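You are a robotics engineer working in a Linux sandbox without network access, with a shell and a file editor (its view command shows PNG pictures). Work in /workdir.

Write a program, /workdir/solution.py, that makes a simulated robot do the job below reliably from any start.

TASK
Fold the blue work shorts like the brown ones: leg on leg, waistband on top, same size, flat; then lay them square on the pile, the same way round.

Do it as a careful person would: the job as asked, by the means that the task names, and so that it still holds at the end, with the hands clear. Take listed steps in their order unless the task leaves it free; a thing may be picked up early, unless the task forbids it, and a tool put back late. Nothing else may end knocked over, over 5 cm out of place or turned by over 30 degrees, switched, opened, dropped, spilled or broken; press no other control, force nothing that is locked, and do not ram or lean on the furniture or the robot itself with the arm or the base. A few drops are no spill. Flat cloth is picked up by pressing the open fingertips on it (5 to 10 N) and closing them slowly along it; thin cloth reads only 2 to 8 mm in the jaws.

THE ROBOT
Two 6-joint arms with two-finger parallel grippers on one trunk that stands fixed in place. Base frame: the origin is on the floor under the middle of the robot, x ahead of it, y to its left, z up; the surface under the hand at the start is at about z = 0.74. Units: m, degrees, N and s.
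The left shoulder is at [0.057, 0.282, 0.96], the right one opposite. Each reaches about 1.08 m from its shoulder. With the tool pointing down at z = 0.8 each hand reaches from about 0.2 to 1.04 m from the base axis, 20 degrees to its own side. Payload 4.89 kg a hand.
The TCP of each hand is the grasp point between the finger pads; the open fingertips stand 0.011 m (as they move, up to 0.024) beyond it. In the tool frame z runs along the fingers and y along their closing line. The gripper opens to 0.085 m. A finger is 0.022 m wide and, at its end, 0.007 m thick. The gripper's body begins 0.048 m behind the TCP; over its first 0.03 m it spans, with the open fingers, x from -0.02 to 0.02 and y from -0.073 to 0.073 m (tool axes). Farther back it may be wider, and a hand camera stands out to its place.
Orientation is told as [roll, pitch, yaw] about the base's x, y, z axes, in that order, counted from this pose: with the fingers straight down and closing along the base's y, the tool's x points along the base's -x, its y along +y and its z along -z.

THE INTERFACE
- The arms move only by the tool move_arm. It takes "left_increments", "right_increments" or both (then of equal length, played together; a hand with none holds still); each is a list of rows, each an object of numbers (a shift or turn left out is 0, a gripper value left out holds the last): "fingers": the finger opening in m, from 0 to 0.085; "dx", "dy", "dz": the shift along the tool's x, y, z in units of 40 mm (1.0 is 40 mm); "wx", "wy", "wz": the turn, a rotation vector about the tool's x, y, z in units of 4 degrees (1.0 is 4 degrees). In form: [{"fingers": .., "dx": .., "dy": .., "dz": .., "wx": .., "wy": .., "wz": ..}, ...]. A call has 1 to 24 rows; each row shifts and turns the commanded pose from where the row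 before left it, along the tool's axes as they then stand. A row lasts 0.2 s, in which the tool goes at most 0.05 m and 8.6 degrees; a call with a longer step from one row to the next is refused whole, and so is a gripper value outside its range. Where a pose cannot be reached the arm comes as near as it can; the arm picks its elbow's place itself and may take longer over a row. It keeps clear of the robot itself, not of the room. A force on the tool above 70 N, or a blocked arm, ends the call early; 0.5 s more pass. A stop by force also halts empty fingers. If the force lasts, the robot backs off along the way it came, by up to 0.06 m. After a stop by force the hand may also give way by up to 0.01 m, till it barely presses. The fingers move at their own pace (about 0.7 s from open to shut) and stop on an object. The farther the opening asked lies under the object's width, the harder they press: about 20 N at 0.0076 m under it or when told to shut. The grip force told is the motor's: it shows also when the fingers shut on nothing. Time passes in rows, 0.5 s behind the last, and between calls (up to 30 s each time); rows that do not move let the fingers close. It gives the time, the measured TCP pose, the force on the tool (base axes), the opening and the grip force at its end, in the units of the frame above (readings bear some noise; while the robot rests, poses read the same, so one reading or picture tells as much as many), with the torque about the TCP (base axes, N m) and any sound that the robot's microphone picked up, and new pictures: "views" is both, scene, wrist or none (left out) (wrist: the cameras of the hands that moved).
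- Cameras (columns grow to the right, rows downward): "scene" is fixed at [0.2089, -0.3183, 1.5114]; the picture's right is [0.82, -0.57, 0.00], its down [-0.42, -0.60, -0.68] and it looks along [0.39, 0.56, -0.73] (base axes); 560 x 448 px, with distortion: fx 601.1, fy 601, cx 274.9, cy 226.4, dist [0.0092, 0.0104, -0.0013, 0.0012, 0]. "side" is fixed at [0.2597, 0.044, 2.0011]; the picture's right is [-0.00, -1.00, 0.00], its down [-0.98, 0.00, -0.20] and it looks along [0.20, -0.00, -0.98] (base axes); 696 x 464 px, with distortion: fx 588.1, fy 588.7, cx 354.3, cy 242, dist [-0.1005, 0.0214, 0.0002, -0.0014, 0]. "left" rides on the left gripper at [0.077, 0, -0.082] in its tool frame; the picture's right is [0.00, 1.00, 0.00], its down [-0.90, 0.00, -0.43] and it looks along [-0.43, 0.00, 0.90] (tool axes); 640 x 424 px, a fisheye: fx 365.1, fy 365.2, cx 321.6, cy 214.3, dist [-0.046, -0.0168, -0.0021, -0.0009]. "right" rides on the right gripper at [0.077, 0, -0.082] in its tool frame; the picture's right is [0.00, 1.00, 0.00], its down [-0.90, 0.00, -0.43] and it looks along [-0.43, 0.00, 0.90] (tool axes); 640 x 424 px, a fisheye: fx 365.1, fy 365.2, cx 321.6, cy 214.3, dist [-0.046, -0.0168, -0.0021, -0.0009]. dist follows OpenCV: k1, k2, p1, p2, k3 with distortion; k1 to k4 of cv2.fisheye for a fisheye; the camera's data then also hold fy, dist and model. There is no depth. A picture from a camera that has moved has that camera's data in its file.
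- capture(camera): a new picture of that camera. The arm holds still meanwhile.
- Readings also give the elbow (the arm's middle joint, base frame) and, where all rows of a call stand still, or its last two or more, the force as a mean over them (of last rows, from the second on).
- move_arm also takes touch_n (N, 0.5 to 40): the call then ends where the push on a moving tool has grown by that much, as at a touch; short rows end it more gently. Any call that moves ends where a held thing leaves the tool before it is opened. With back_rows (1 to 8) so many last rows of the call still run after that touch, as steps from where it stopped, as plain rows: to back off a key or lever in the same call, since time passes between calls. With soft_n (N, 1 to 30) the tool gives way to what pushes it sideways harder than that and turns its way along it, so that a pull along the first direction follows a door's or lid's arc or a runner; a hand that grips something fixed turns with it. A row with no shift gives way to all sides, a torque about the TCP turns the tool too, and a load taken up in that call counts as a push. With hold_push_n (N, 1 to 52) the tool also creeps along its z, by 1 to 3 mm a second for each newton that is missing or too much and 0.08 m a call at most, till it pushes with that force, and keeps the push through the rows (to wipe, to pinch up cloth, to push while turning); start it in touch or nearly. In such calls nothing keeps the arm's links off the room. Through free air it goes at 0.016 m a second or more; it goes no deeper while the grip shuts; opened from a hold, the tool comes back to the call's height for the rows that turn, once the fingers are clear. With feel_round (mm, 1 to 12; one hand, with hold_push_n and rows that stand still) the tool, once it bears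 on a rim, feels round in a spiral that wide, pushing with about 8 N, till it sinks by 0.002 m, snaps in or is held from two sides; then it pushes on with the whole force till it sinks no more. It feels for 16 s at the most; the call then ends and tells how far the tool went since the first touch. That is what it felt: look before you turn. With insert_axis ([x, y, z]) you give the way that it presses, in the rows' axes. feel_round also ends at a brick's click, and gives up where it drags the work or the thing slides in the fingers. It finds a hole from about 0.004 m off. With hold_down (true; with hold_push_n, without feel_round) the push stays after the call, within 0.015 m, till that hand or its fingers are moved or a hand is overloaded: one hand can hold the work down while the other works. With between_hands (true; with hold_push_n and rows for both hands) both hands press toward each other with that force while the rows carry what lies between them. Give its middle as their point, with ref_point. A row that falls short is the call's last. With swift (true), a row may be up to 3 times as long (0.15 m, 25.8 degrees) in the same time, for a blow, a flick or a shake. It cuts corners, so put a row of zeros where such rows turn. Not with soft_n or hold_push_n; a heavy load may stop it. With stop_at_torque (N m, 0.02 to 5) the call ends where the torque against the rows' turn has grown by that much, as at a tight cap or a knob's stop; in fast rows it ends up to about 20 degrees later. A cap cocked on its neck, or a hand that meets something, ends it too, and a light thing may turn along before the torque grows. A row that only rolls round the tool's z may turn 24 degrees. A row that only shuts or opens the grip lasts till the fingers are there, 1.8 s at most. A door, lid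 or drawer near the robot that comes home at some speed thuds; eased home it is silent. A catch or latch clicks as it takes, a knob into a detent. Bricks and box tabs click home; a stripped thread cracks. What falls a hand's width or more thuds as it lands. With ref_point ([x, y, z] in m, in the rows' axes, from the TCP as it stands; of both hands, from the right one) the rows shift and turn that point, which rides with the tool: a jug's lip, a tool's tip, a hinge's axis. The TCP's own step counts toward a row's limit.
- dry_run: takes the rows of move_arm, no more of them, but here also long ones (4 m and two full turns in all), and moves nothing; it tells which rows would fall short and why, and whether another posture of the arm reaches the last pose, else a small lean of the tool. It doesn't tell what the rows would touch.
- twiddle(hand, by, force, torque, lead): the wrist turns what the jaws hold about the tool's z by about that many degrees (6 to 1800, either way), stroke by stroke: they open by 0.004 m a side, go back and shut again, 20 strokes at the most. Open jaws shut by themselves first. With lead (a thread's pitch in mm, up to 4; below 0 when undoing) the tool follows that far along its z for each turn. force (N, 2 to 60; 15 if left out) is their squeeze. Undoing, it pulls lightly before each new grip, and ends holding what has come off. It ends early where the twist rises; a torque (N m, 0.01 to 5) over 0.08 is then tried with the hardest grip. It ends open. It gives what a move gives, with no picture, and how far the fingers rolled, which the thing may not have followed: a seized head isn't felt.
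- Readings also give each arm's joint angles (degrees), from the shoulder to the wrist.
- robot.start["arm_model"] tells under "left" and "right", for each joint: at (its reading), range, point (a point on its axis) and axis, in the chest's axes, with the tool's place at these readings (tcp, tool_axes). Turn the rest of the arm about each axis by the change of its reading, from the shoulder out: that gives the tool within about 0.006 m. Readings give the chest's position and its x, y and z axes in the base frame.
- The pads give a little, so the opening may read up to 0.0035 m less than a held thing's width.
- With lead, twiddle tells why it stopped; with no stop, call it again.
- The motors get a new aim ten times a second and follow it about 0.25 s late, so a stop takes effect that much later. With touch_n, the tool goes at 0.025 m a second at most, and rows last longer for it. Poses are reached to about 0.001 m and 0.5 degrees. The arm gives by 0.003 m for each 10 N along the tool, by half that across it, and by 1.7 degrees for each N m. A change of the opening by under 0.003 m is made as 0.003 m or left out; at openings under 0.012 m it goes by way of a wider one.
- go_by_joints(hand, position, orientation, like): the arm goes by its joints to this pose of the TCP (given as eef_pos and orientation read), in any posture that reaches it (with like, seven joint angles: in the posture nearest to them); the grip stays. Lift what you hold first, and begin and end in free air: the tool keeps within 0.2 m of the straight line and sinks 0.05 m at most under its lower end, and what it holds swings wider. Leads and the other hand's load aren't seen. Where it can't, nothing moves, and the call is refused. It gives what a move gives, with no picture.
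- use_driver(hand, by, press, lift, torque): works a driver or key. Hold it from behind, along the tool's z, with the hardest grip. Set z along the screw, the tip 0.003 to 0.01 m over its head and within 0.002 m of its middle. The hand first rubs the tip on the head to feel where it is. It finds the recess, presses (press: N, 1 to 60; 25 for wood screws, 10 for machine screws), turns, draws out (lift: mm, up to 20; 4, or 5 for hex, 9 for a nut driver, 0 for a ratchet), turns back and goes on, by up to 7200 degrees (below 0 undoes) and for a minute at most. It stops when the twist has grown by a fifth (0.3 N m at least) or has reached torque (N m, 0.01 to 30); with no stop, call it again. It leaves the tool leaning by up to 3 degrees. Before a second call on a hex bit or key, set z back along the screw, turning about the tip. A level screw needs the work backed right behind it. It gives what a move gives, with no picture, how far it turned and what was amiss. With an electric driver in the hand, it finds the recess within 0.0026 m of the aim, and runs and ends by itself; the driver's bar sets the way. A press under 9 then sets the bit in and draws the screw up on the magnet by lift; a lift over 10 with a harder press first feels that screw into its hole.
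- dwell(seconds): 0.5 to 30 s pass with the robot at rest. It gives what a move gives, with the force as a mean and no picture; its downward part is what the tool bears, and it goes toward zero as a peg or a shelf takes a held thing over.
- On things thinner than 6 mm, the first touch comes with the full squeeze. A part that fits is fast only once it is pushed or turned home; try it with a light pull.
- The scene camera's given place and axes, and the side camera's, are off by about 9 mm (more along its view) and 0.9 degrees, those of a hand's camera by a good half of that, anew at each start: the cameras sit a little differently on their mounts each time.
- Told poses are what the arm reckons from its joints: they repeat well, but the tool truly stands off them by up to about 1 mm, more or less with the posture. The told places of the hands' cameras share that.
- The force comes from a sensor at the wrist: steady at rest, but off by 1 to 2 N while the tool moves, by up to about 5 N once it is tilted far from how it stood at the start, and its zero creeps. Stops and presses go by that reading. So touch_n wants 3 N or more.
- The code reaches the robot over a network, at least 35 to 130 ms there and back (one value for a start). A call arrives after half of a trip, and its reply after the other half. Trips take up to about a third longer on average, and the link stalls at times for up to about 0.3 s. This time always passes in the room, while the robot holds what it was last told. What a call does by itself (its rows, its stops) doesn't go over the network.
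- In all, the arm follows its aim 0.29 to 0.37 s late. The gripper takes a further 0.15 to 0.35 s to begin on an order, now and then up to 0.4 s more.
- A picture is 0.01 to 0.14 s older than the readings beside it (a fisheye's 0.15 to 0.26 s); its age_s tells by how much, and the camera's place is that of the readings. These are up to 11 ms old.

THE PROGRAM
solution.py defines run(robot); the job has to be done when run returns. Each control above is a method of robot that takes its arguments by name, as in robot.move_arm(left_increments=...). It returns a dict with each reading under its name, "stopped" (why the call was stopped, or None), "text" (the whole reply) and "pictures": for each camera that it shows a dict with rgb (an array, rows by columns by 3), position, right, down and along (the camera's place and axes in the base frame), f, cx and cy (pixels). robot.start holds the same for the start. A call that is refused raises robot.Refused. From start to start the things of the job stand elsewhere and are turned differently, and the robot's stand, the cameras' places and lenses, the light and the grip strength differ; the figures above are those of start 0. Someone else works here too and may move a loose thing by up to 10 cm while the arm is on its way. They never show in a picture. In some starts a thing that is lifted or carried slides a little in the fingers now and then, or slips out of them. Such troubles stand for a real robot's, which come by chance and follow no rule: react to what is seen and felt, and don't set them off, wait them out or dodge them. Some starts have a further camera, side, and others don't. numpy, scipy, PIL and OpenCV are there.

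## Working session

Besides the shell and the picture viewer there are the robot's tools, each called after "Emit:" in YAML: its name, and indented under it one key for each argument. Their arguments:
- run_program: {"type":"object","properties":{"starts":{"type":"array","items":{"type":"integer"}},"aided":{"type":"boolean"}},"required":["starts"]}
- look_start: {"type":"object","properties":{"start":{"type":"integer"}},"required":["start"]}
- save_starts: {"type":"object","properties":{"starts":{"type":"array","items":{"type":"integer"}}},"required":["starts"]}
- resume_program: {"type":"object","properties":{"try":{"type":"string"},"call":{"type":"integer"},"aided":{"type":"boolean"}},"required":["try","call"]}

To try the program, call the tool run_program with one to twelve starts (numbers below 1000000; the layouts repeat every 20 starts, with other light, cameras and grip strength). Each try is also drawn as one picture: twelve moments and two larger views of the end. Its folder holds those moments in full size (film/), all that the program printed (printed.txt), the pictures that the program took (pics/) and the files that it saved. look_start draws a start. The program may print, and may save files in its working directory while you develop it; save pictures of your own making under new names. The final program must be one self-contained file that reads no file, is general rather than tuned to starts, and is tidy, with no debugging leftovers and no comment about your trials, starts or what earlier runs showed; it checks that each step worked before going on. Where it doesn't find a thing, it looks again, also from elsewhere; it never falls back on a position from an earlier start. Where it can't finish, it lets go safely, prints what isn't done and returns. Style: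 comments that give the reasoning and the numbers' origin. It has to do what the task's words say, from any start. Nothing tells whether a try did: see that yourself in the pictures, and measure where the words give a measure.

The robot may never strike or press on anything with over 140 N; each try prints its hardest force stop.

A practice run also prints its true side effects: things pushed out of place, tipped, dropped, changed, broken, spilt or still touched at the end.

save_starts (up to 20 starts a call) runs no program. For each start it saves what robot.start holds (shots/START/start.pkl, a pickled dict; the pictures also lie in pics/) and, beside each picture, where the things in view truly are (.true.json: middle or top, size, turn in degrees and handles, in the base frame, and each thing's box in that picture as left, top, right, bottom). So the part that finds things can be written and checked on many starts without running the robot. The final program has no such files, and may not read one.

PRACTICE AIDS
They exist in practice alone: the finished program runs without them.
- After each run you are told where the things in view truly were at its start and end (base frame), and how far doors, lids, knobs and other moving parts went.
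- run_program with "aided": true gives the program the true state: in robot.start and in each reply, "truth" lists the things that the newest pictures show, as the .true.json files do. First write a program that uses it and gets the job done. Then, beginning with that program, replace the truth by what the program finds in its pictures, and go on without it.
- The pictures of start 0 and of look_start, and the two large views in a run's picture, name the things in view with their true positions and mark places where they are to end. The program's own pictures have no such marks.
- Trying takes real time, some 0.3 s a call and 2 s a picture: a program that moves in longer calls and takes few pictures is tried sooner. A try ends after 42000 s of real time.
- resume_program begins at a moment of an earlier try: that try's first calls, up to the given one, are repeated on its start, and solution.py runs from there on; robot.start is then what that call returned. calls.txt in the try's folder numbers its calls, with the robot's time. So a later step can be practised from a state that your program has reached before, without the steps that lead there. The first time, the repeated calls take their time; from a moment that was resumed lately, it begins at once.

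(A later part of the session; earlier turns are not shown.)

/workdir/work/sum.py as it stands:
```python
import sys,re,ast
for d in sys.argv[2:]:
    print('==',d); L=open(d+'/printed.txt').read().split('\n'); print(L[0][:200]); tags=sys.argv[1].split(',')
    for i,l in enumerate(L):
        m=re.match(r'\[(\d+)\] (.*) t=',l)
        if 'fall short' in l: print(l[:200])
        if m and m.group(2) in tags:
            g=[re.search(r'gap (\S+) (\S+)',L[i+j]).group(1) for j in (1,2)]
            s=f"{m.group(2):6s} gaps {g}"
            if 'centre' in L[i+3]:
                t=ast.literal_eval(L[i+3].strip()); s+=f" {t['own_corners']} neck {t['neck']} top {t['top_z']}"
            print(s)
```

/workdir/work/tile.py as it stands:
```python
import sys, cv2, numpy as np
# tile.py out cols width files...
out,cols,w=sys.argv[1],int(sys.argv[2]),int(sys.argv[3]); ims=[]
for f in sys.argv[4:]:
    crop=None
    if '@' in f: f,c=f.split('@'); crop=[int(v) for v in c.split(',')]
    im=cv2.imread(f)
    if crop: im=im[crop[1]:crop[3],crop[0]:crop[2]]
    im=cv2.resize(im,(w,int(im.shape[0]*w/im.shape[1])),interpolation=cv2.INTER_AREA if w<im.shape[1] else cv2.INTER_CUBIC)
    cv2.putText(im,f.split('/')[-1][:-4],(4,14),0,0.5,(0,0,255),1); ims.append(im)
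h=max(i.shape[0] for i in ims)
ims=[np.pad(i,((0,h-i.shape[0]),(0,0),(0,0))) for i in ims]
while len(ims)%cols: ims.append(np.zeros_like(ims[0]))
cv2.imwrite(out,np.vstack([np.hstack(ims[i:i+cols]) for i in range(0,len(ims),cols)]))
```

View /workdir/work/t.png

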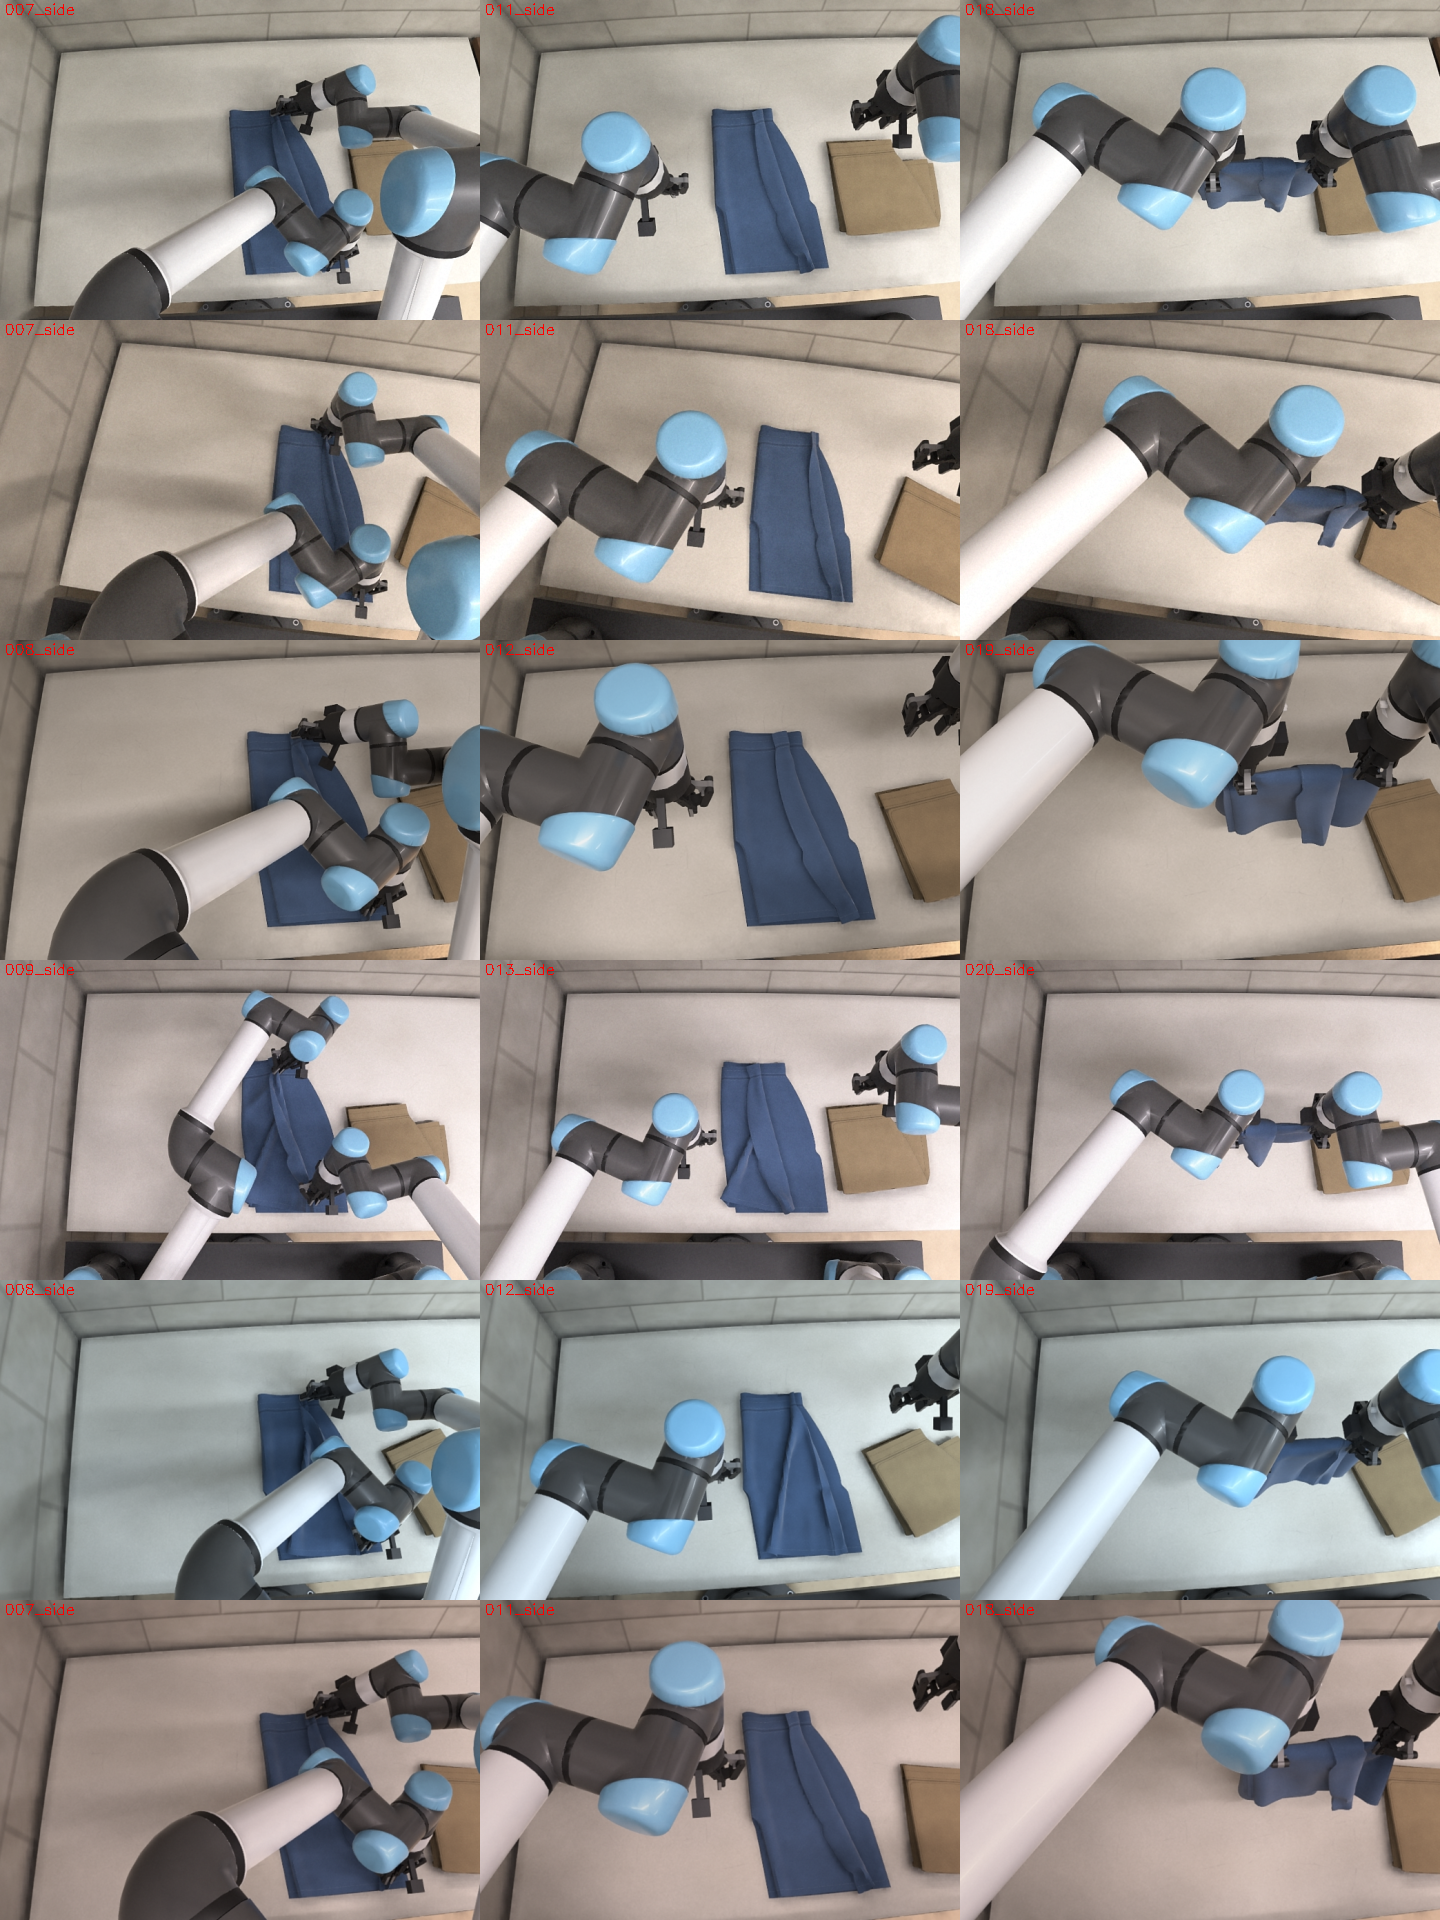

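```bash
cd /workdir; A=runs/005_start8/pics; B=runs/005_start2/pics; C=runs/005_start0/pics; python3 work/tile.py work/t.png 3 500 $A/006_left.png $A/006_right.png $A/010_left.png  $B/006_left.png $B/006_right.png $B/010_left.png $A/014_left.png $A/014_right.png $A/017_right.png $A/025_right.png $B/025_right.png $C/027_right.png
```

```text
(no output)
```

View /workdir/work/t.png

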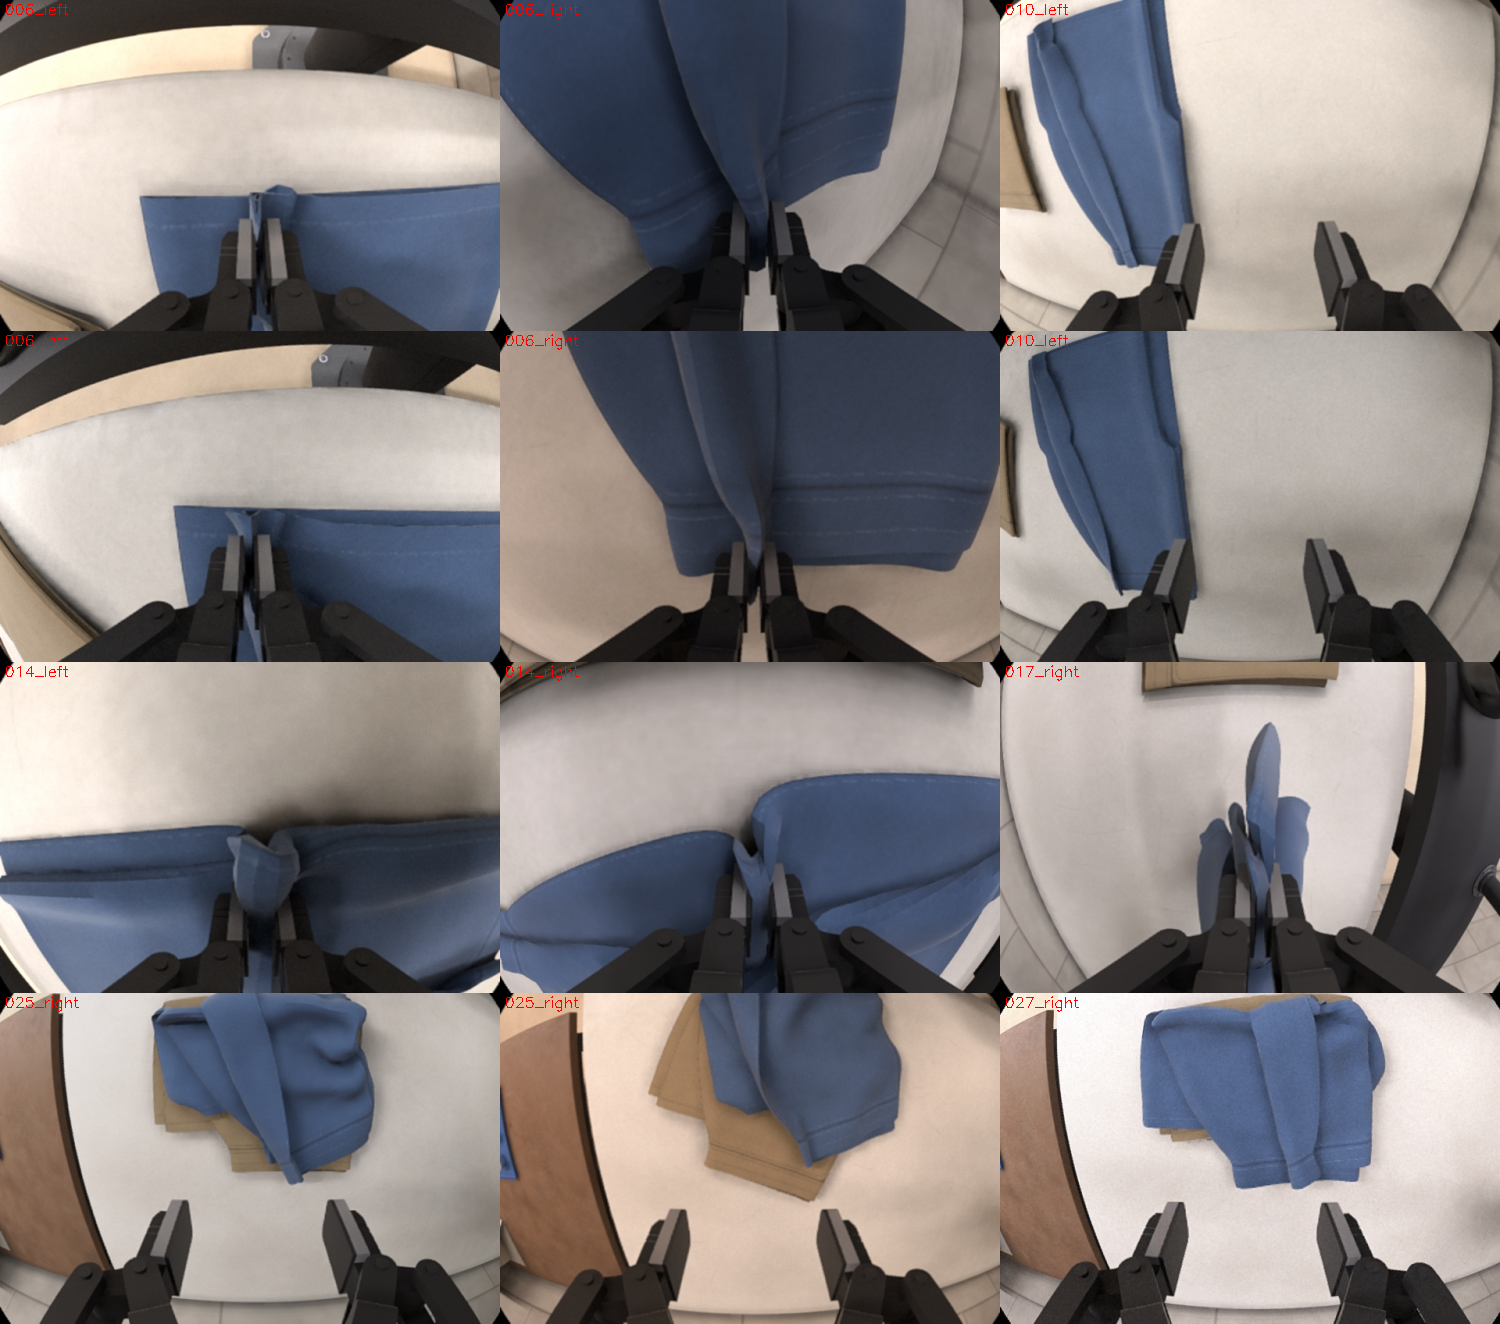

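```bash
cd /workdir; for s in 8 2 14 4; do python3 work/sum.py lift runs/005_start$s | cut -c1-220 | tail -2;  grep -A2 "over pile" runs/005_start$s/printed.txt | cut -c1-150; done; F=""; for s in 8 2 14 4; do P=runs/005_start$s/pics; n=$(ls $P/*side.png | sed -n '6p' | sed 's/.*\/0*\([0-9]*\)_side.png/\1/'); F="$F $P/0$((n-2))_right.png $P/0$((n-1))_left.png $P/0$((n-1))_scene.png"; done; python3 work/tile.py work/t.png 3 480 $F
```

```text
lift   gaps ['0.0088', '0.0044'] [[0.311, -0.284, 0.743], [0.294, -0.21, 0.753], [0.666, -0.116, 0.781], [0.683, -0.165, 0.749]] neck [0.68, 0.016, 0.758] top 0.836
lift   gaps ['0.0088', '0.0044'] [[0.439, -0.28, 0.887], [0.411, -0.159, 0.865], [0.522, -0.13, 0.829], [0.476, -0.168, 0.805]] neck [0.505, -0.003, 0.808] top 1.083
[18] over pile t=41.3 real=1165 stop=None
      left [0.6039, -0.2313, 1.0741] [-0.1, -0.7, -88.5] F [0.6, -8.7, -1.7] gap 0.0088 35.1
      right [0.6181, -0.436, 1.0759] [-0.3, -0.1, 91.9] F [-0.6, 9.1, -1.4] gap 0.0044 36.7
lift   gaps ['0.0073', '0.0059'] [[0.306, -0.281, 0.743], [0.302, -0.219, 0.755], [0.673, -0.145, 0.783], [0.686, -0.158, 0.748]] neck [0.68, 0.016, 0.761] top 0.844
lift   gaps ['0.0073', '0.0059'] [[0.436, -0.272, 0.872], [0.389, -0.182, 0.899], [0.53, -0.152, 0.83], [0.479, -0.162, 0.804]] neck [0.524, -0.001, 0.814] top 1.089
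[18] over pile t=46.4 real=1300 stop=None
      left [0.57, -0.2571, 1.0742] [0.1, -0.4, -99.1] F [-0.2, -1.2, -1.0] gap 0.0073 25.7
      right [0.5421, -0.4601, 1.0745] [0.0, 0.0, 80.5] F [-0.5, 1.2, -0.6] gap 0.0059 21.9
lift   gaps ['0.0084', '0.0063'] [[0.306, -0.278, 0.743], [0.309, -0.2, 0.755], [0.67, -0.137, 0.784], [0.685, -0.155, 0.749]] neck [0.675, 0.03, 0.755] top 0.846
lift   gaps ['0.0084', '0.0063'] [[0.441, -0.27, 0.869], [0.42, -0.185, 0.882], [0.529, -0.143, 0.831], [0.481, -0.153, 0.806]] neck [0.503, 0.022, 0.819] top 1.091
[18] over pile t=44.1 real=1217 stop=None
      left [0.5835, -0.2489, 1.0748] [0.2, -0.8, -75.7] F [4.4, -11.4, -1.5] gap 0.0084 14.6
      right [0.6493, -0.4488, 1.0758] [0.2, -0.6, 106.1] F [-4.0, 11.5, -0.5] gap 0.0059 11.8
lift   gaps ['0.0092', '0.0052'] [[0.31, -0.288, 0.743], [0.296, -0.212, 0.753], [0.67, -0.137, 0.785], [0.682, -0.182, 0.749]] neck [0.691, 0.001, 0.756] top 0.837
lift   gaps ['0.0092', '0.0052'] [[0.392, -0.267, 0.9], [0.403, -0.185, 0.878], [0.547, -0.14, 0.827], [0.481, -0.184, 0.806]] neck [0.508, -0.005, 0.801] top 1.081
[18] over pile t=38.5 real=1104 stop=None
      left [0.5612, -0.2641, 1.0721] [0.2, 0.0, -93.2] F [-0.5, -5.1, -1.3] gap 0.0092 22.5
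      right [0.5517, -0.4652, 1.0734] [0.0, -0.4, 86.9] F [-0.2, 5.6, -0.9] gap 0.0052 16.5
```

View /workdir/work/t.png

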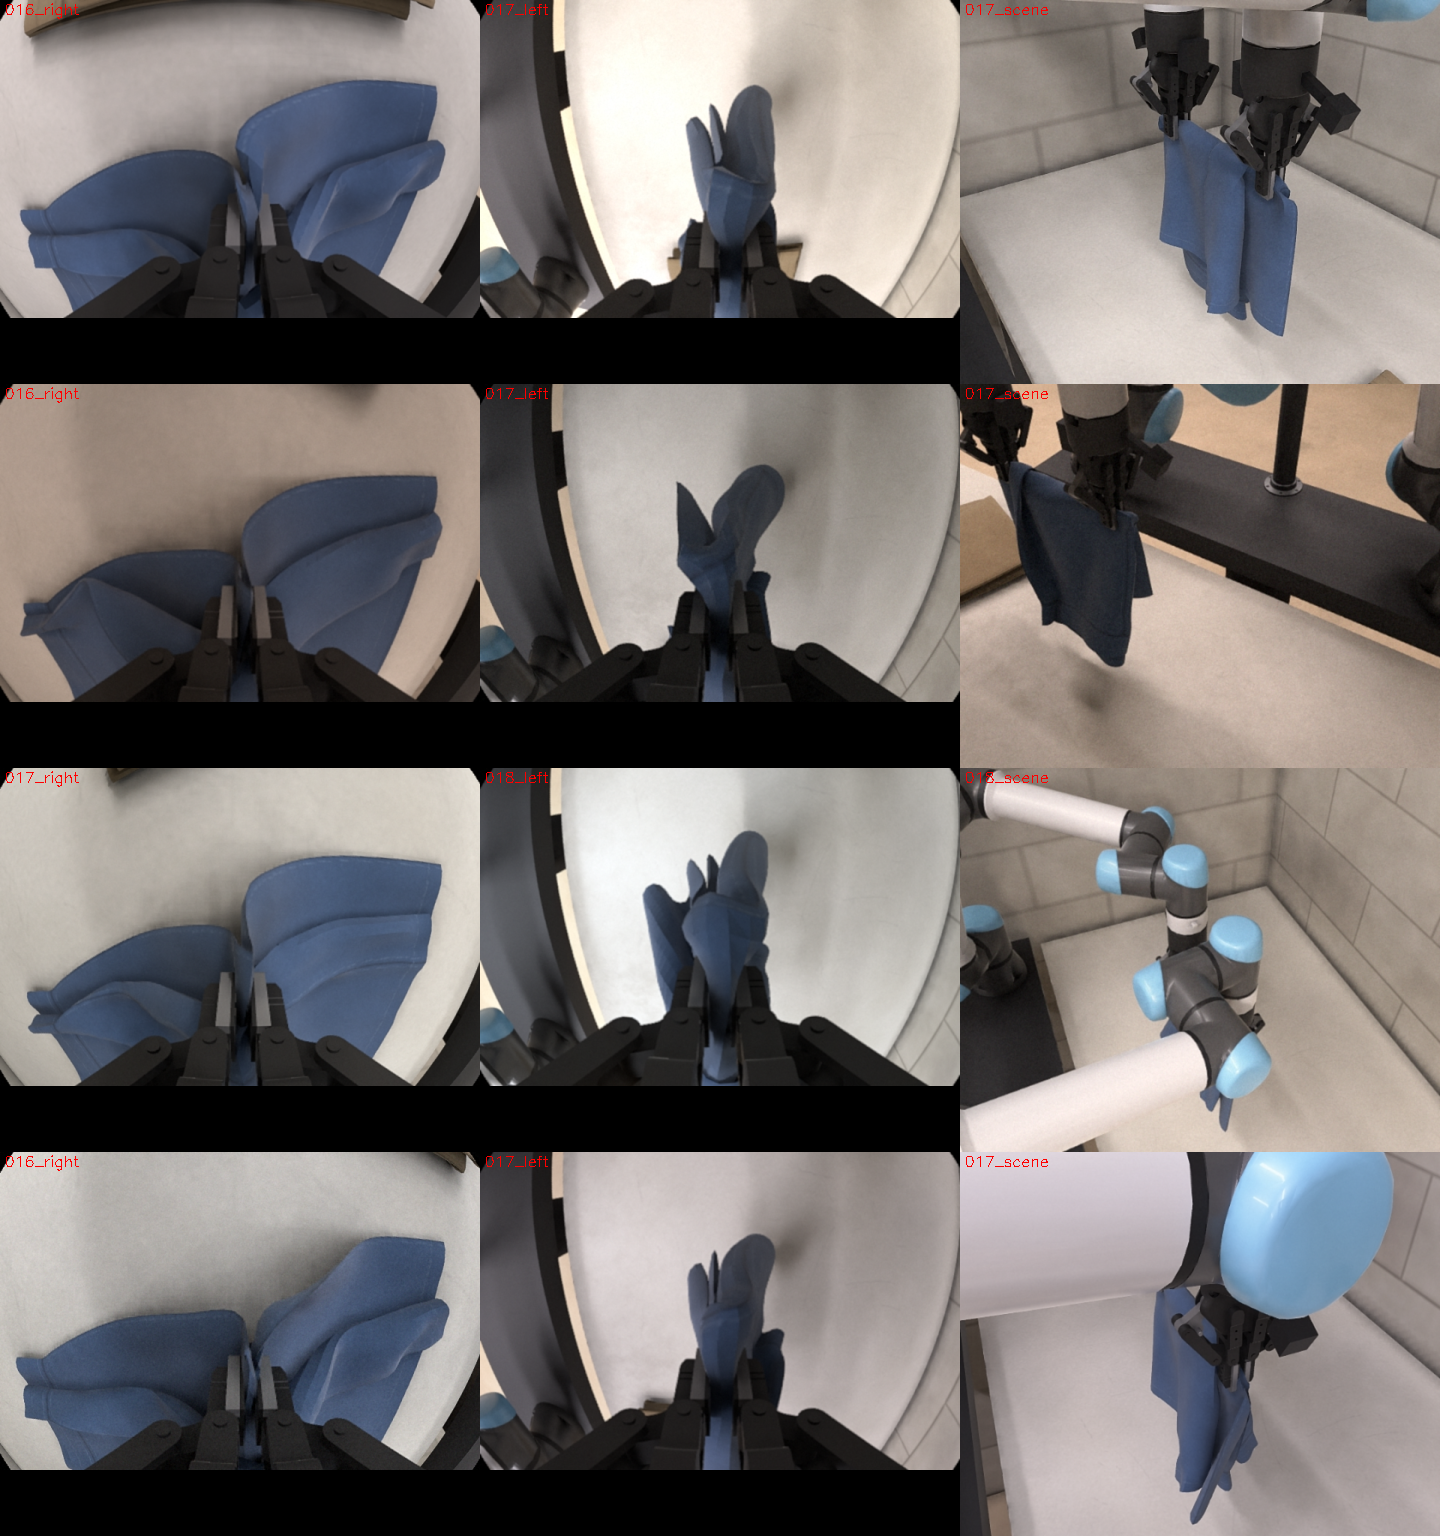

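```bash
cd /workdir; ls; ls runs; cat work/lib.py; cat work/e3.py
```

```text
pics
runs
shots
solution.py
start0
work
002_start1
003_start0
004_start2
004_start7
004_start8
005_start0
005_start14
005_start2
005_start4
005_start7
005_start8
import math, time, json, pickle
import numpy as np, cv2
from scipy.spatial.transform import Rotation as Rot, Slerp
np.set_printoptions(precision=4, suppress=True, linewidth=160)
DOWN=np.diag([-1.,1.,-1.])
def R_of(o): return Rot.from_euler('xyz',o,degrees=True).as_matrix()@DOWN
def o_of(R): return Rot.from_matrix(R@DOWN).as_euler('xyz',degrees=True)
def rot(axis,deg):
    a=np.array(axis,float); return Rot.from_rotvec(a/np.linalg.norm(a)*math.radians(deg)).as_matrix()
def Rz(d): return rot([0,0,1],d)
H=('left','right')
class Bot:
    def __init__(s,robot):
        s.r=robot; s.last=robot.start; s.t0=time.time(); s.n=0
    def pose(s,h): return np.array(s.last[h+'_eef_pos'],float),R_of(s.last[h+'_orientation'])
    def log(s,tag=''):
        l=s.last
        print(f"[{s.n}] {tag} t={l['time_s']:.1f} real={time.time()-s.t0:.0f} stop={l['stopped']}")
        for h in H: print('     ',h,l[h+'_eef_pos'],l[h+'_orientation'],'F',l[h+'_contact_force'],'gap',l[h+'_finger_gap'],l[h+'_finger_force'])
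        for t in l.get('truth') or []:
            if 'blue' in t['name']: print('      ',{k:v for k,v in t.items() if k not in('box','name')})
    def rows(s,start,poses,fingers=None):
        p,R=start; out=[]
        for i,(q,S) in enumerate(poses):
            d=R.T@(q-p)/0.04; w=np.degrees(Rot.from_matrix(R.T@S).as_rotvec())/4
            r=dict(dx=d[0],dy=d[1],dz=d[2],wx=w[0],wy=w[1],wz=w[2])
            if fingers is not None:
                f=fingers[i] if np.ndim(fingers) else fingers
                if f is not None: r['fingers']=f
            out.append({k:float(v) for k,v in r.items()}); p,R=q,S
        return out
    def call(s,**k):
        s.last=s.r.move_arm(**k); s.n+=1; return s.last
    def path(s,paths,fingers=None,views=None,**k):
        fingers=fingers or {}
        rows={h:s.rows(s.pose(h),paths[h],fingers.get(h)) for h in paths}
        n=len(next(iter(rows.values())))
        for i in range(0,n,24):
            a={h+'_increments':rows[h][i:i+24] for h in rows}
            if views and i+24>=n: a['views']=views
            s.call(**a,**k)
            if s.last['stopped']: break
        return s.last
    def line(s,a,b,n):
        sl=Slerp([0,1],Rot.from_matrix([a[1],b[1]]))
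        return [(a[0]+(b[0]-a[0])*t,sl(t).as_matrix()) for t in np.arange(1,n+1)/n]
    def go(s,goals,step=0.045,turn=8,fingers=None,n=1,**k):
        g={}
        for h,(p,R) in goals.items():
            a=s.pose(h); R=a[1] if R is None else R; g[h]=(np.array(p,float),R)
            n=max(n,math.ceil(np.linalg.norm(g[h][0]-a[0])/step),math.ceil(np.degrees(Rot.from_matrix(a[1].T@R).magnitude())/turn))
        return s.path({h:s.line(s.pose(h),g[h],n) for h in g},fingers,**k)
    def cap(s,c):
        r=s.r.capture(camera=c); s.n+=1
        if 'left_eef_pos' in r: s.last=r
        return r['pictures'][c]
    def dry(s,goals):
        a={h+'_increments':s.rows(s.pose(h),[(np.array(p,float),R) for p,R in g]) for h,g in goals.items()}
        return s.r.dry_run(**a)
def project(c,P):
    d=np.asarray(P,float)-c['position']
    x,y,z=d@np.array(c['right']),d@np.array(c['down']),d@np.array(c['along'])
    k=c['dist']
    if c['model']=='fisheye':
        r=np.hypot(x,y)+1e-12; t=np.arctan2(r,z); t2=t*t
        m=t*(1+t2*(k[0]+t2*(k[1]+t2*(k[2]+t2*k[3]))))/r; u,v=x*m,y*m; ok=t<1.25
    else:
        zz=np.maximum(z,1e-6); x,y=x/zz,y/zz; r2=x*x+y*y
        m=1+r2*(k[0]+r2*(k[1]+r2*k[4]))
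        u=x*m+2*k[2]*x*y+k[3]*(r2+2*x*x); v=y*m+k[2]*(r2+2*y*y)+2*k[3]*x*y; ok=(z>0)&(r2<1.2)
    u=c['cx']+c['f']*u; v=c['cy']+c['fy']*v
    return np.where(ok,u,-1e4),np.where(ok,v,-1e4)
def ortho(c,z=0.745,x=(0.15,1.0),y=(-0.8,0.6),res=0.002):
    xs=np.arange(x[1],x[0],-res); ys=np.arange(y[1],y[0],-res)
    X,Y=np.meshgrid(xs,ys,indexing='ij')
    u,v=project(c,np.dstack([X,Y,np.full_like(X,z)]))
    return cv2.remap(c['rgb'],u.astype(np.float32),v.astype(np.float32),cv2.INTER_LINEAR)
def blue(b):
    for t in b.last.get('truth') or []:
        if 'blue' in t['name']: return t
def which(robot,table):
    p=np.array(robot.start['left_eef_pos'][:2])
    return min(table,key=lambda k:np.linalg.norm(np.array(STARTS[k])-p))
STARTS={0:(0.6939,0.2731),1:(0.6283,0.2895),2:(0.5982,0.2788),3:(0.5271,0.4109),4:(0.5044,0.3116),5:(0.5563,0.2639),6:(0.5354,0.3783),7:(0.4976,0.2579),8:(0.7184,0.3392),9:(0.5138,0.303),10:(0.5472,0.3207),11:(0.4791,0.3695),12:(0.5002,0.3448),13:(0.6248,0.3194),14:(0.6616,0.4165),15:(0.5022,0.2509),16:(0.6201,0.3722),17:(0.6624,0.4007),18:(0.6663,0.4212),19:(0.5864,0.2561)}
def tip(W): return 0.024-0.057*(1-math.sqrt(1-(max(W/2-0.006,0)/0.057)**2))
def half(u): return float(np.interp(u,[0,0.17,0.19,0.25,0.3,0.35,0.4,0.445,0.48],[0.317,0.30,0.287,0.279,0.266,0.246,0.222,0.198,0.198]))
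def toe(R,W):
    """offset from the TCP to the lowest edge of the fingertips"""
    return R[:,2]*tip(W)-R[:,0]*0.011*np.clip(R[2,0]/0.1,-1,1)
def smooth(s): return 0.5*s+0.5*(0.5-0.5*math.cos(math.pi*s))
def pinch(b,G,W,F,shift,top,n=8,shut=0.0,views='both'):
    """G: hand -> (xy, R)"""
    b.go({h:(np.r_[G[h][0],top+0.003]-toe(G[h][1],W),G[h][1]) for h in G},fingers={h:W for h in G},step=0.03); b.log('low')
    a={}
    for h in G:
        R=G[h][1]; rows=[{}]*5; w0=W
        for i in range(n):
            w=W+(0.004-W)*(i+1)/n
            d=R.T@(np.r_[shift,0]/n)-np.array([0,0,tip(w)-tip(w0)])*0.7; w0=w
            rows.append({'fingers':float(w),'dx':float(d[0]/0.04),'dy':float(d[1]/0.04),'dz':float(d[2]/0.04)})
        a[h+'_increments']=rows+[{'fingers':shut}]
    b.call(**a,hold_push_n=F,views=views); b.log('shut')
PILE={0:(0.454,-0.467,-83),8:(0.476,-0.487,-87),7:(0.432,-0.518,-79),14:(0.454,-0.526,-69)}
def run(robot):
    L=dict(hem='left',th=20,tw=-5,xh=0,xw=40,W=0.055,F=7,W2=0.075,F2=9,uh=0.035,uw=0.455,k=0.75)
    V={8:dict(L),2:dict(L,W=0.045,W2=0.085,F2=10,xw=0,xh=-15),7:dict(L,W=0.065,tw=-20,W2=0.06),
       0:dict(L,hem='right',th=25,tw=14,xh=10,xw=30,uw=0.44,uh=0.045),14:dict(L,th=25,xh=10,F=10,W2=0.085,F2=6),4:dict(L,F=5,W2=0.075,F2=14,k=0.55)}
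    k=which(robot,V); v=V[k]; print(k,v)
    b=Bot(robot); b.log('start')
    t=blue(b); x0=t['own_corners'][0][0]; yc=t['neck'][1]; W=v['W']
    pile=[t for t in robot.start['truth'] if 'brown' in t['name'] and t['centre'][2]>0.76]
    hem=v['hem']; waist='left' if hem=='right' else 'right'
    U={hem:v['uh'],waist:v['uw']}; TY={hem:v['th'],waist:v['tw']}; TX={hem:v['xh'],waist:v['xw']}
    G={h:(np.array([x0+U[h],yc+half(U[h])-0.009-W/2]),rot([0,1,0],TY[h])@DOWN) for h in H}
    if hem=='right': b.go({'left':([0.72,0.25,0.95],G['left'][1]),'right':([0.33,0.0,0.88],G['right'][1])})
    b.go({h:(np.r_[G[h][0],0.80]-toe(G[h][1],W),G[h][1]) for h in H},fingers={h:W for h in H}); b.log('over')
    pinch(b,G,W,v['F'],[0,-(W-0.008)/2],0.744); b.cap('side')
    N=22; paths={}
    for h in H:
        p,R0=b.pose(h); P=p+toe(R0,0); Lh=P[1]-yc; pts=[]; loc=R0.T@toe(R0,0)
        for i in range(1,N+1):
            s=smooth(i/N); c=1-2*s; z=v['k']*Lh*(1-abs(c)**1.3)**(1/1.3)
            R=rot([1,0,0],TX[h]*min(1,max(0,(s-0.2)/0.7)))@R0
            pts.append((np.array([P[0],yc+Lh*c,0.744+z+0.016*s])-R@loc,R))
        paths[h]=pts
    print(b.dry(paths)['text'])
    b.path(paths,views='both'); b.log('end'); b.cap('side')
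    rows=[{'fingers':0.02},{'fingers':0.035},{'fingers':0.05}]
    b.call(left_increments=rows,right_increments=rows,views='both'); b.log('open')
    b.go({h:(b.pose(h)[0]+[0,-0.02,0.07],None) for h in H},step=0.025); b.log('up')
    b.go({'left':([0.42,0.12,1.05],DOWN),'right':([0.55,-0.33,1.05],DOWN)},views='both'); b.log('away'); b.cap('side')
    pile=pile or [t for t in b.last['truth'] if 'brown' in t['name'] and t['centre'][2]>0.76]
    t=blue(b); oc=np.array(t['own_corners']); xw=t['neck'][0]; yr=oc[0][1]; yc2=yr+0.317
    RL,RR=Rz(-90)@DOWN,Rz(90)@DOWN; W2=v['W2']; xf=xw-0.278
    G={'left':(np.array([xf,yc2-0.055]),RL),'right':(np.array([xf,yc2-0.255]),RR)}
    b.go({h:(np.r_[G[h][0],0.83],G[h][1]) for h in H},fingers={h:W2 for h in H}); b.log('over2')
    pinch(b,G,W2,v['F2'],[0,0],0.749,n=10); b.cap('side')
    b.go({h:(b.pose(h)[0]+[0,0,0.06],None) for h in H},step=0.02,views='both'); b.log('lift')
    b.go({h:(b.pose(h)[0]+[0,0,0.25],None) for h in H},step=0.03,views='both'); b.log('lift'); b.cap('side')
    if min(b.last[h+'_finger_gap'] for h in H)<0.002: return
    c=np.array(pile[0]['centre']); Q=Rz(pile[0]['yaw']+90); print(pile[0])
    def at(a,z): return {h:(c*[1,1,0]+Q@[a,0.1585-{'left':0.055,'right':0.255}[h],z],Q@G[h][1]) for h in H}
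    b.go(at(0.139+0.10,1.075),step=0.035,turn=4,views='both'); b.log('over pile'); b.cap('side')
    b.go(at(-0.139+0.03,0.772+0.024+0.016),step=0.03,views='both'); b.log('laid'); b.cap('side')
    rows=[{'fingers':0.03},{'fingers':0.045},{'fingers':0.06}]
    b.call(left_increments=rows,right_increments=rows,views='both'); b.log('open')
    b.go({h:(b.pose(h)[0]+[0,0,0.07],None) for h in H},step=0.025); b.log('up')
    b.go({'left':([0.5,0.1,1.05],DOWN),'right':(c*[1,1,0]+[0,0,1.08],DOWN)},views='both'); b.log('away'); b.cap('side')
```

View /workdir/start0/pics/000_side.png

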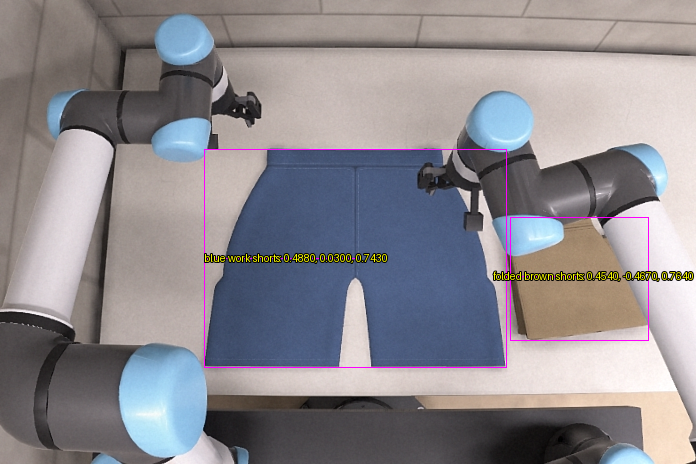

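```bash
cd /workdir; ls runs/005_start2 runs/005_start2/pics runs/005_start2/film; cat runs/005_start2/calls.txt; cat work/tile.py; cat work/kin2.py
```

```text
runs/005_start2:
calls.txt
film
film.png
pics
printed.txt
solution.py

runs/005_start2/film:
00_0s.png
01_12s.png
02_18s.png
03_20s.png
04_24s.png
05_39s.png
06_44s.png
07_46s.png
08_50s.png
09_53s.png
10_58s.png
11_59s.png

runs/005_start2/pics:
000_left.json
000_left.png
000_right.json
000_right.png
000_scene.json
000_scene.png
000_side.json
000_side.png
003_left.json
003_left.png
003_right.json
003_right.png
003_scene.json
003_scene.png
004_side.json
004_side.png
006_left.json
006_left.png
006_right.json
006_right.png
006_scene.json
006_scene.png
007_side.json
007_side.png
008_left.json
008_left.png
008_right.json
008_right.png
008_scene.json
008_scene.png
010_left.json
010_left.png
010_right.json
010_right.png
010_scene.json
010_scene.png
011_side.json
011_side.png
014_left.json
014_left.png
014_right.json
014_right.png
014_scene.json
014_scene.png
015_side.json
015_side.png
016_left.json
016_left.png
016_right.json
016_right.png
016_scene.json
016_scene.png
017_left.json
017_left.png
017_right.json
017_right.png
017_scene.json
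017_scene.png
018_side.json
018_side.png
019_left.json
019_left.png
019_right.json
019_right.png
019_scene.json
019_scene.png
020_side.json
020_side.png
021_left.json
021_left.png
021_right.json
021_right.png
021_scene.json
021_scene.png
022_side.json
022_side.png
023_left.json
023_left.png
023_right.json
023_right.png
023_scene.json
023_scene.png
025_left.json
025_left.png
025_right.json
025_right.png
025_scene.json
025_scene.png
026_side.json
026_side.png
1 2.9 s move_arm
2 4.1 s move_arm
3 12.5 s move_arm
4 12.7 s capture
5 12.8 s dry_run
6 17.9 s move_arm
7 18.1 s capture
8 20.3 s move_arm
9 21.6 s move_arm
10 24.4 s move_arm
11 24.6 s capture
12 27.7 s move_arm
13 29.1 s move_arm
14 39.2 s move_arm
15 39.4 s capture
16 41.0 s move_arm
17 43.5 s move_arm
18 43.7 s capture
19 46.4 s move_arm
20 46.6 s capture
21 49.9 s move_arm
22 50.1 s capture
23 53.4 s move_arm
24 54.8 s move_arm
25 58.3 s move_arm
26 58.5 s capture
import sys, cv2, numpy as np
# tile.py out cols width files...
out,cols,w=sys.argv[1],int(sys.argv[2]),int(sys.argv[3]); ims=[]
for f in sys.argv[4:]:
    crop=None
    if '@' in f: f,c=f.split('@'); crop=[int(v) for v in c.split(',')]
    im=cv2.imread(f)
    if crop: im=im[crop[1]:crop[3],crop[0]:crop[2]]
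    im=cv2.resize(im,(w,int(im.shape[0]*w/im.shape[1])),interpolation=cv2.INTER_AREA if w<im.shape[1] else cv2.INTER_CUBIC)
    cv2.putText(im,f.split('/')[-1][:-4],(4,14),0,0.5,(0,0,255),1); ims.append(im)
h=max(i.shape[0] for i in ims)
ims=[np.pad(i,((0,h-i.shape[0]),(0,0),(0,0))) for i in ims]
while len(ims)%cols: ims.append(np.zeros_like(ims[0]))
cv2.imwrite(out,np.vstack([np.hstack(ims[i:i+cols]) for i in range(0,len(ims),cols)]))
import sys; sys.path.insert(0,'/workdir/work')
from lib import *
def arm(h,p,z):
    """vectorised: p tcp (...,3), z tool axis; returns capsules, elbow angle"""
    s=1 if h=='left' else -1; B=np.array([0.06,0.42*s,0.96]); P5=p-0.242*z
    d=P5-B; r=np.hypot(d[...,0],d[...,1]); a=np.arctan2(d[...,1],d[...,0])+s*np.arcsin(np.clip(0.134/r,-1,1))
    e=np.stack([np.cos(a),np.sin(a),0*a],-1); lat=np.stack([-np.sin(a),np.cos(a),0*a],-1); inb=-s*lat
    a5=np.cross(z,lat); a5/=np.linalg.norm(a5,axis=-1,keepdims=True)
    P4=P5-0.1*a5; u=((P4-B)*e).sum(-1); w=P4[...,2]-0.96; D=np.hypot(u,w)
    c=(D*D-0.425**2-0.392**2)/(2*0.425*0.392); el=np.degrees(np.arccos(np.clip(c,-1,1)))
    ph=np.arctan2(w,u)+np.arccos(np.clip((0.425**2+D*D-0.392**2)/(2*0.425*D),-1,1))
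    E=B+0.425*(np.cos(ph)[...,None]*e+np.sin(ph)[...,None]*np.array([0,0,1.])); W1=P4-0.127*inb; B=B+0*E
    C={'sh':(B,B+0.155*inb,0.062),'up':(B+0.138*inb,E+0.138*inb,0.056),'el':(E+0.165*inb,E,0.062),'fore':(E,W1,0.042),
       'w1':(W1-0.025*inb,P4,0.042),'w2':(P4-0.025*a5,P5,0.042),'w3':(P5-0.025*z,p-0.1*z,0.042),'grip':(p-0.1*z,p-0.04*z,0.055)}
    return C,el
def segd(a,b,c,d):
    u,v,w=b-a,d-c,a-c; dot=lambda x,y:(x*y).sum(-1)
    A,B,C,D,E=dot(u,u),dot(u,v),dot(v,v),dot(u,w),dot(v,w); den=np.maximum(A*C-B*B,1e-12)
    s=np.clip((B*E-C*D)/den,0,1); t=np.clip((B*s+E)/C,0,1); s=np.clip((B*t-D)/A,0,1)
    return np.linalg.norm(a+s[...,None]*u-c-t[...,None]*v,axis=-1)
def clear(L,R,names=False):
    K=[(k,l) for k in L for l in R]
    D=np.array([segd(*L[k][:2],*R[l][:2])-L[k][2]-R[l][2] for k,l in K])
    if names: return D.min(0),[K[i] for i in np.ravel(D.argmin(0))]
    return D.min(0)
def zdir(tx,ty):
    tx,ty=np.radians(tx),np.radians(ty)
    return np.stack([-np.sin(ty)+0*tx,np.cos(ty)*np.sin(tx),-np.cos(ty)*np.cos(tx)],-1)
if __name__=='__main__':
    for tag,pl,pr,tl,tr in [('s8',[0.7104,0.1115,0.8343],[0.3002,0.196,0.8757],0,0),('over',[0.7112,0.2092,0.9529],[0.3317,0.2475,0.9574],0,0),('low ok',[0.7097,0.1901,0.7717],[0.299,0.3047,0.7718],0,0),('s7',[0.3,0.008,0.9811],[0.7116,0.0083,0.884],15,17),('self',[0.2998,0.3054,0.7947],[0.71,0.19,0.77],0,0)]:
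        L,a=arm('left',np.array(pl),zdir(tl,0)); R,b=arm('right',np.array(pr),zdir(tr,0)); print(tag,a,b,clear(L,R,True))
```

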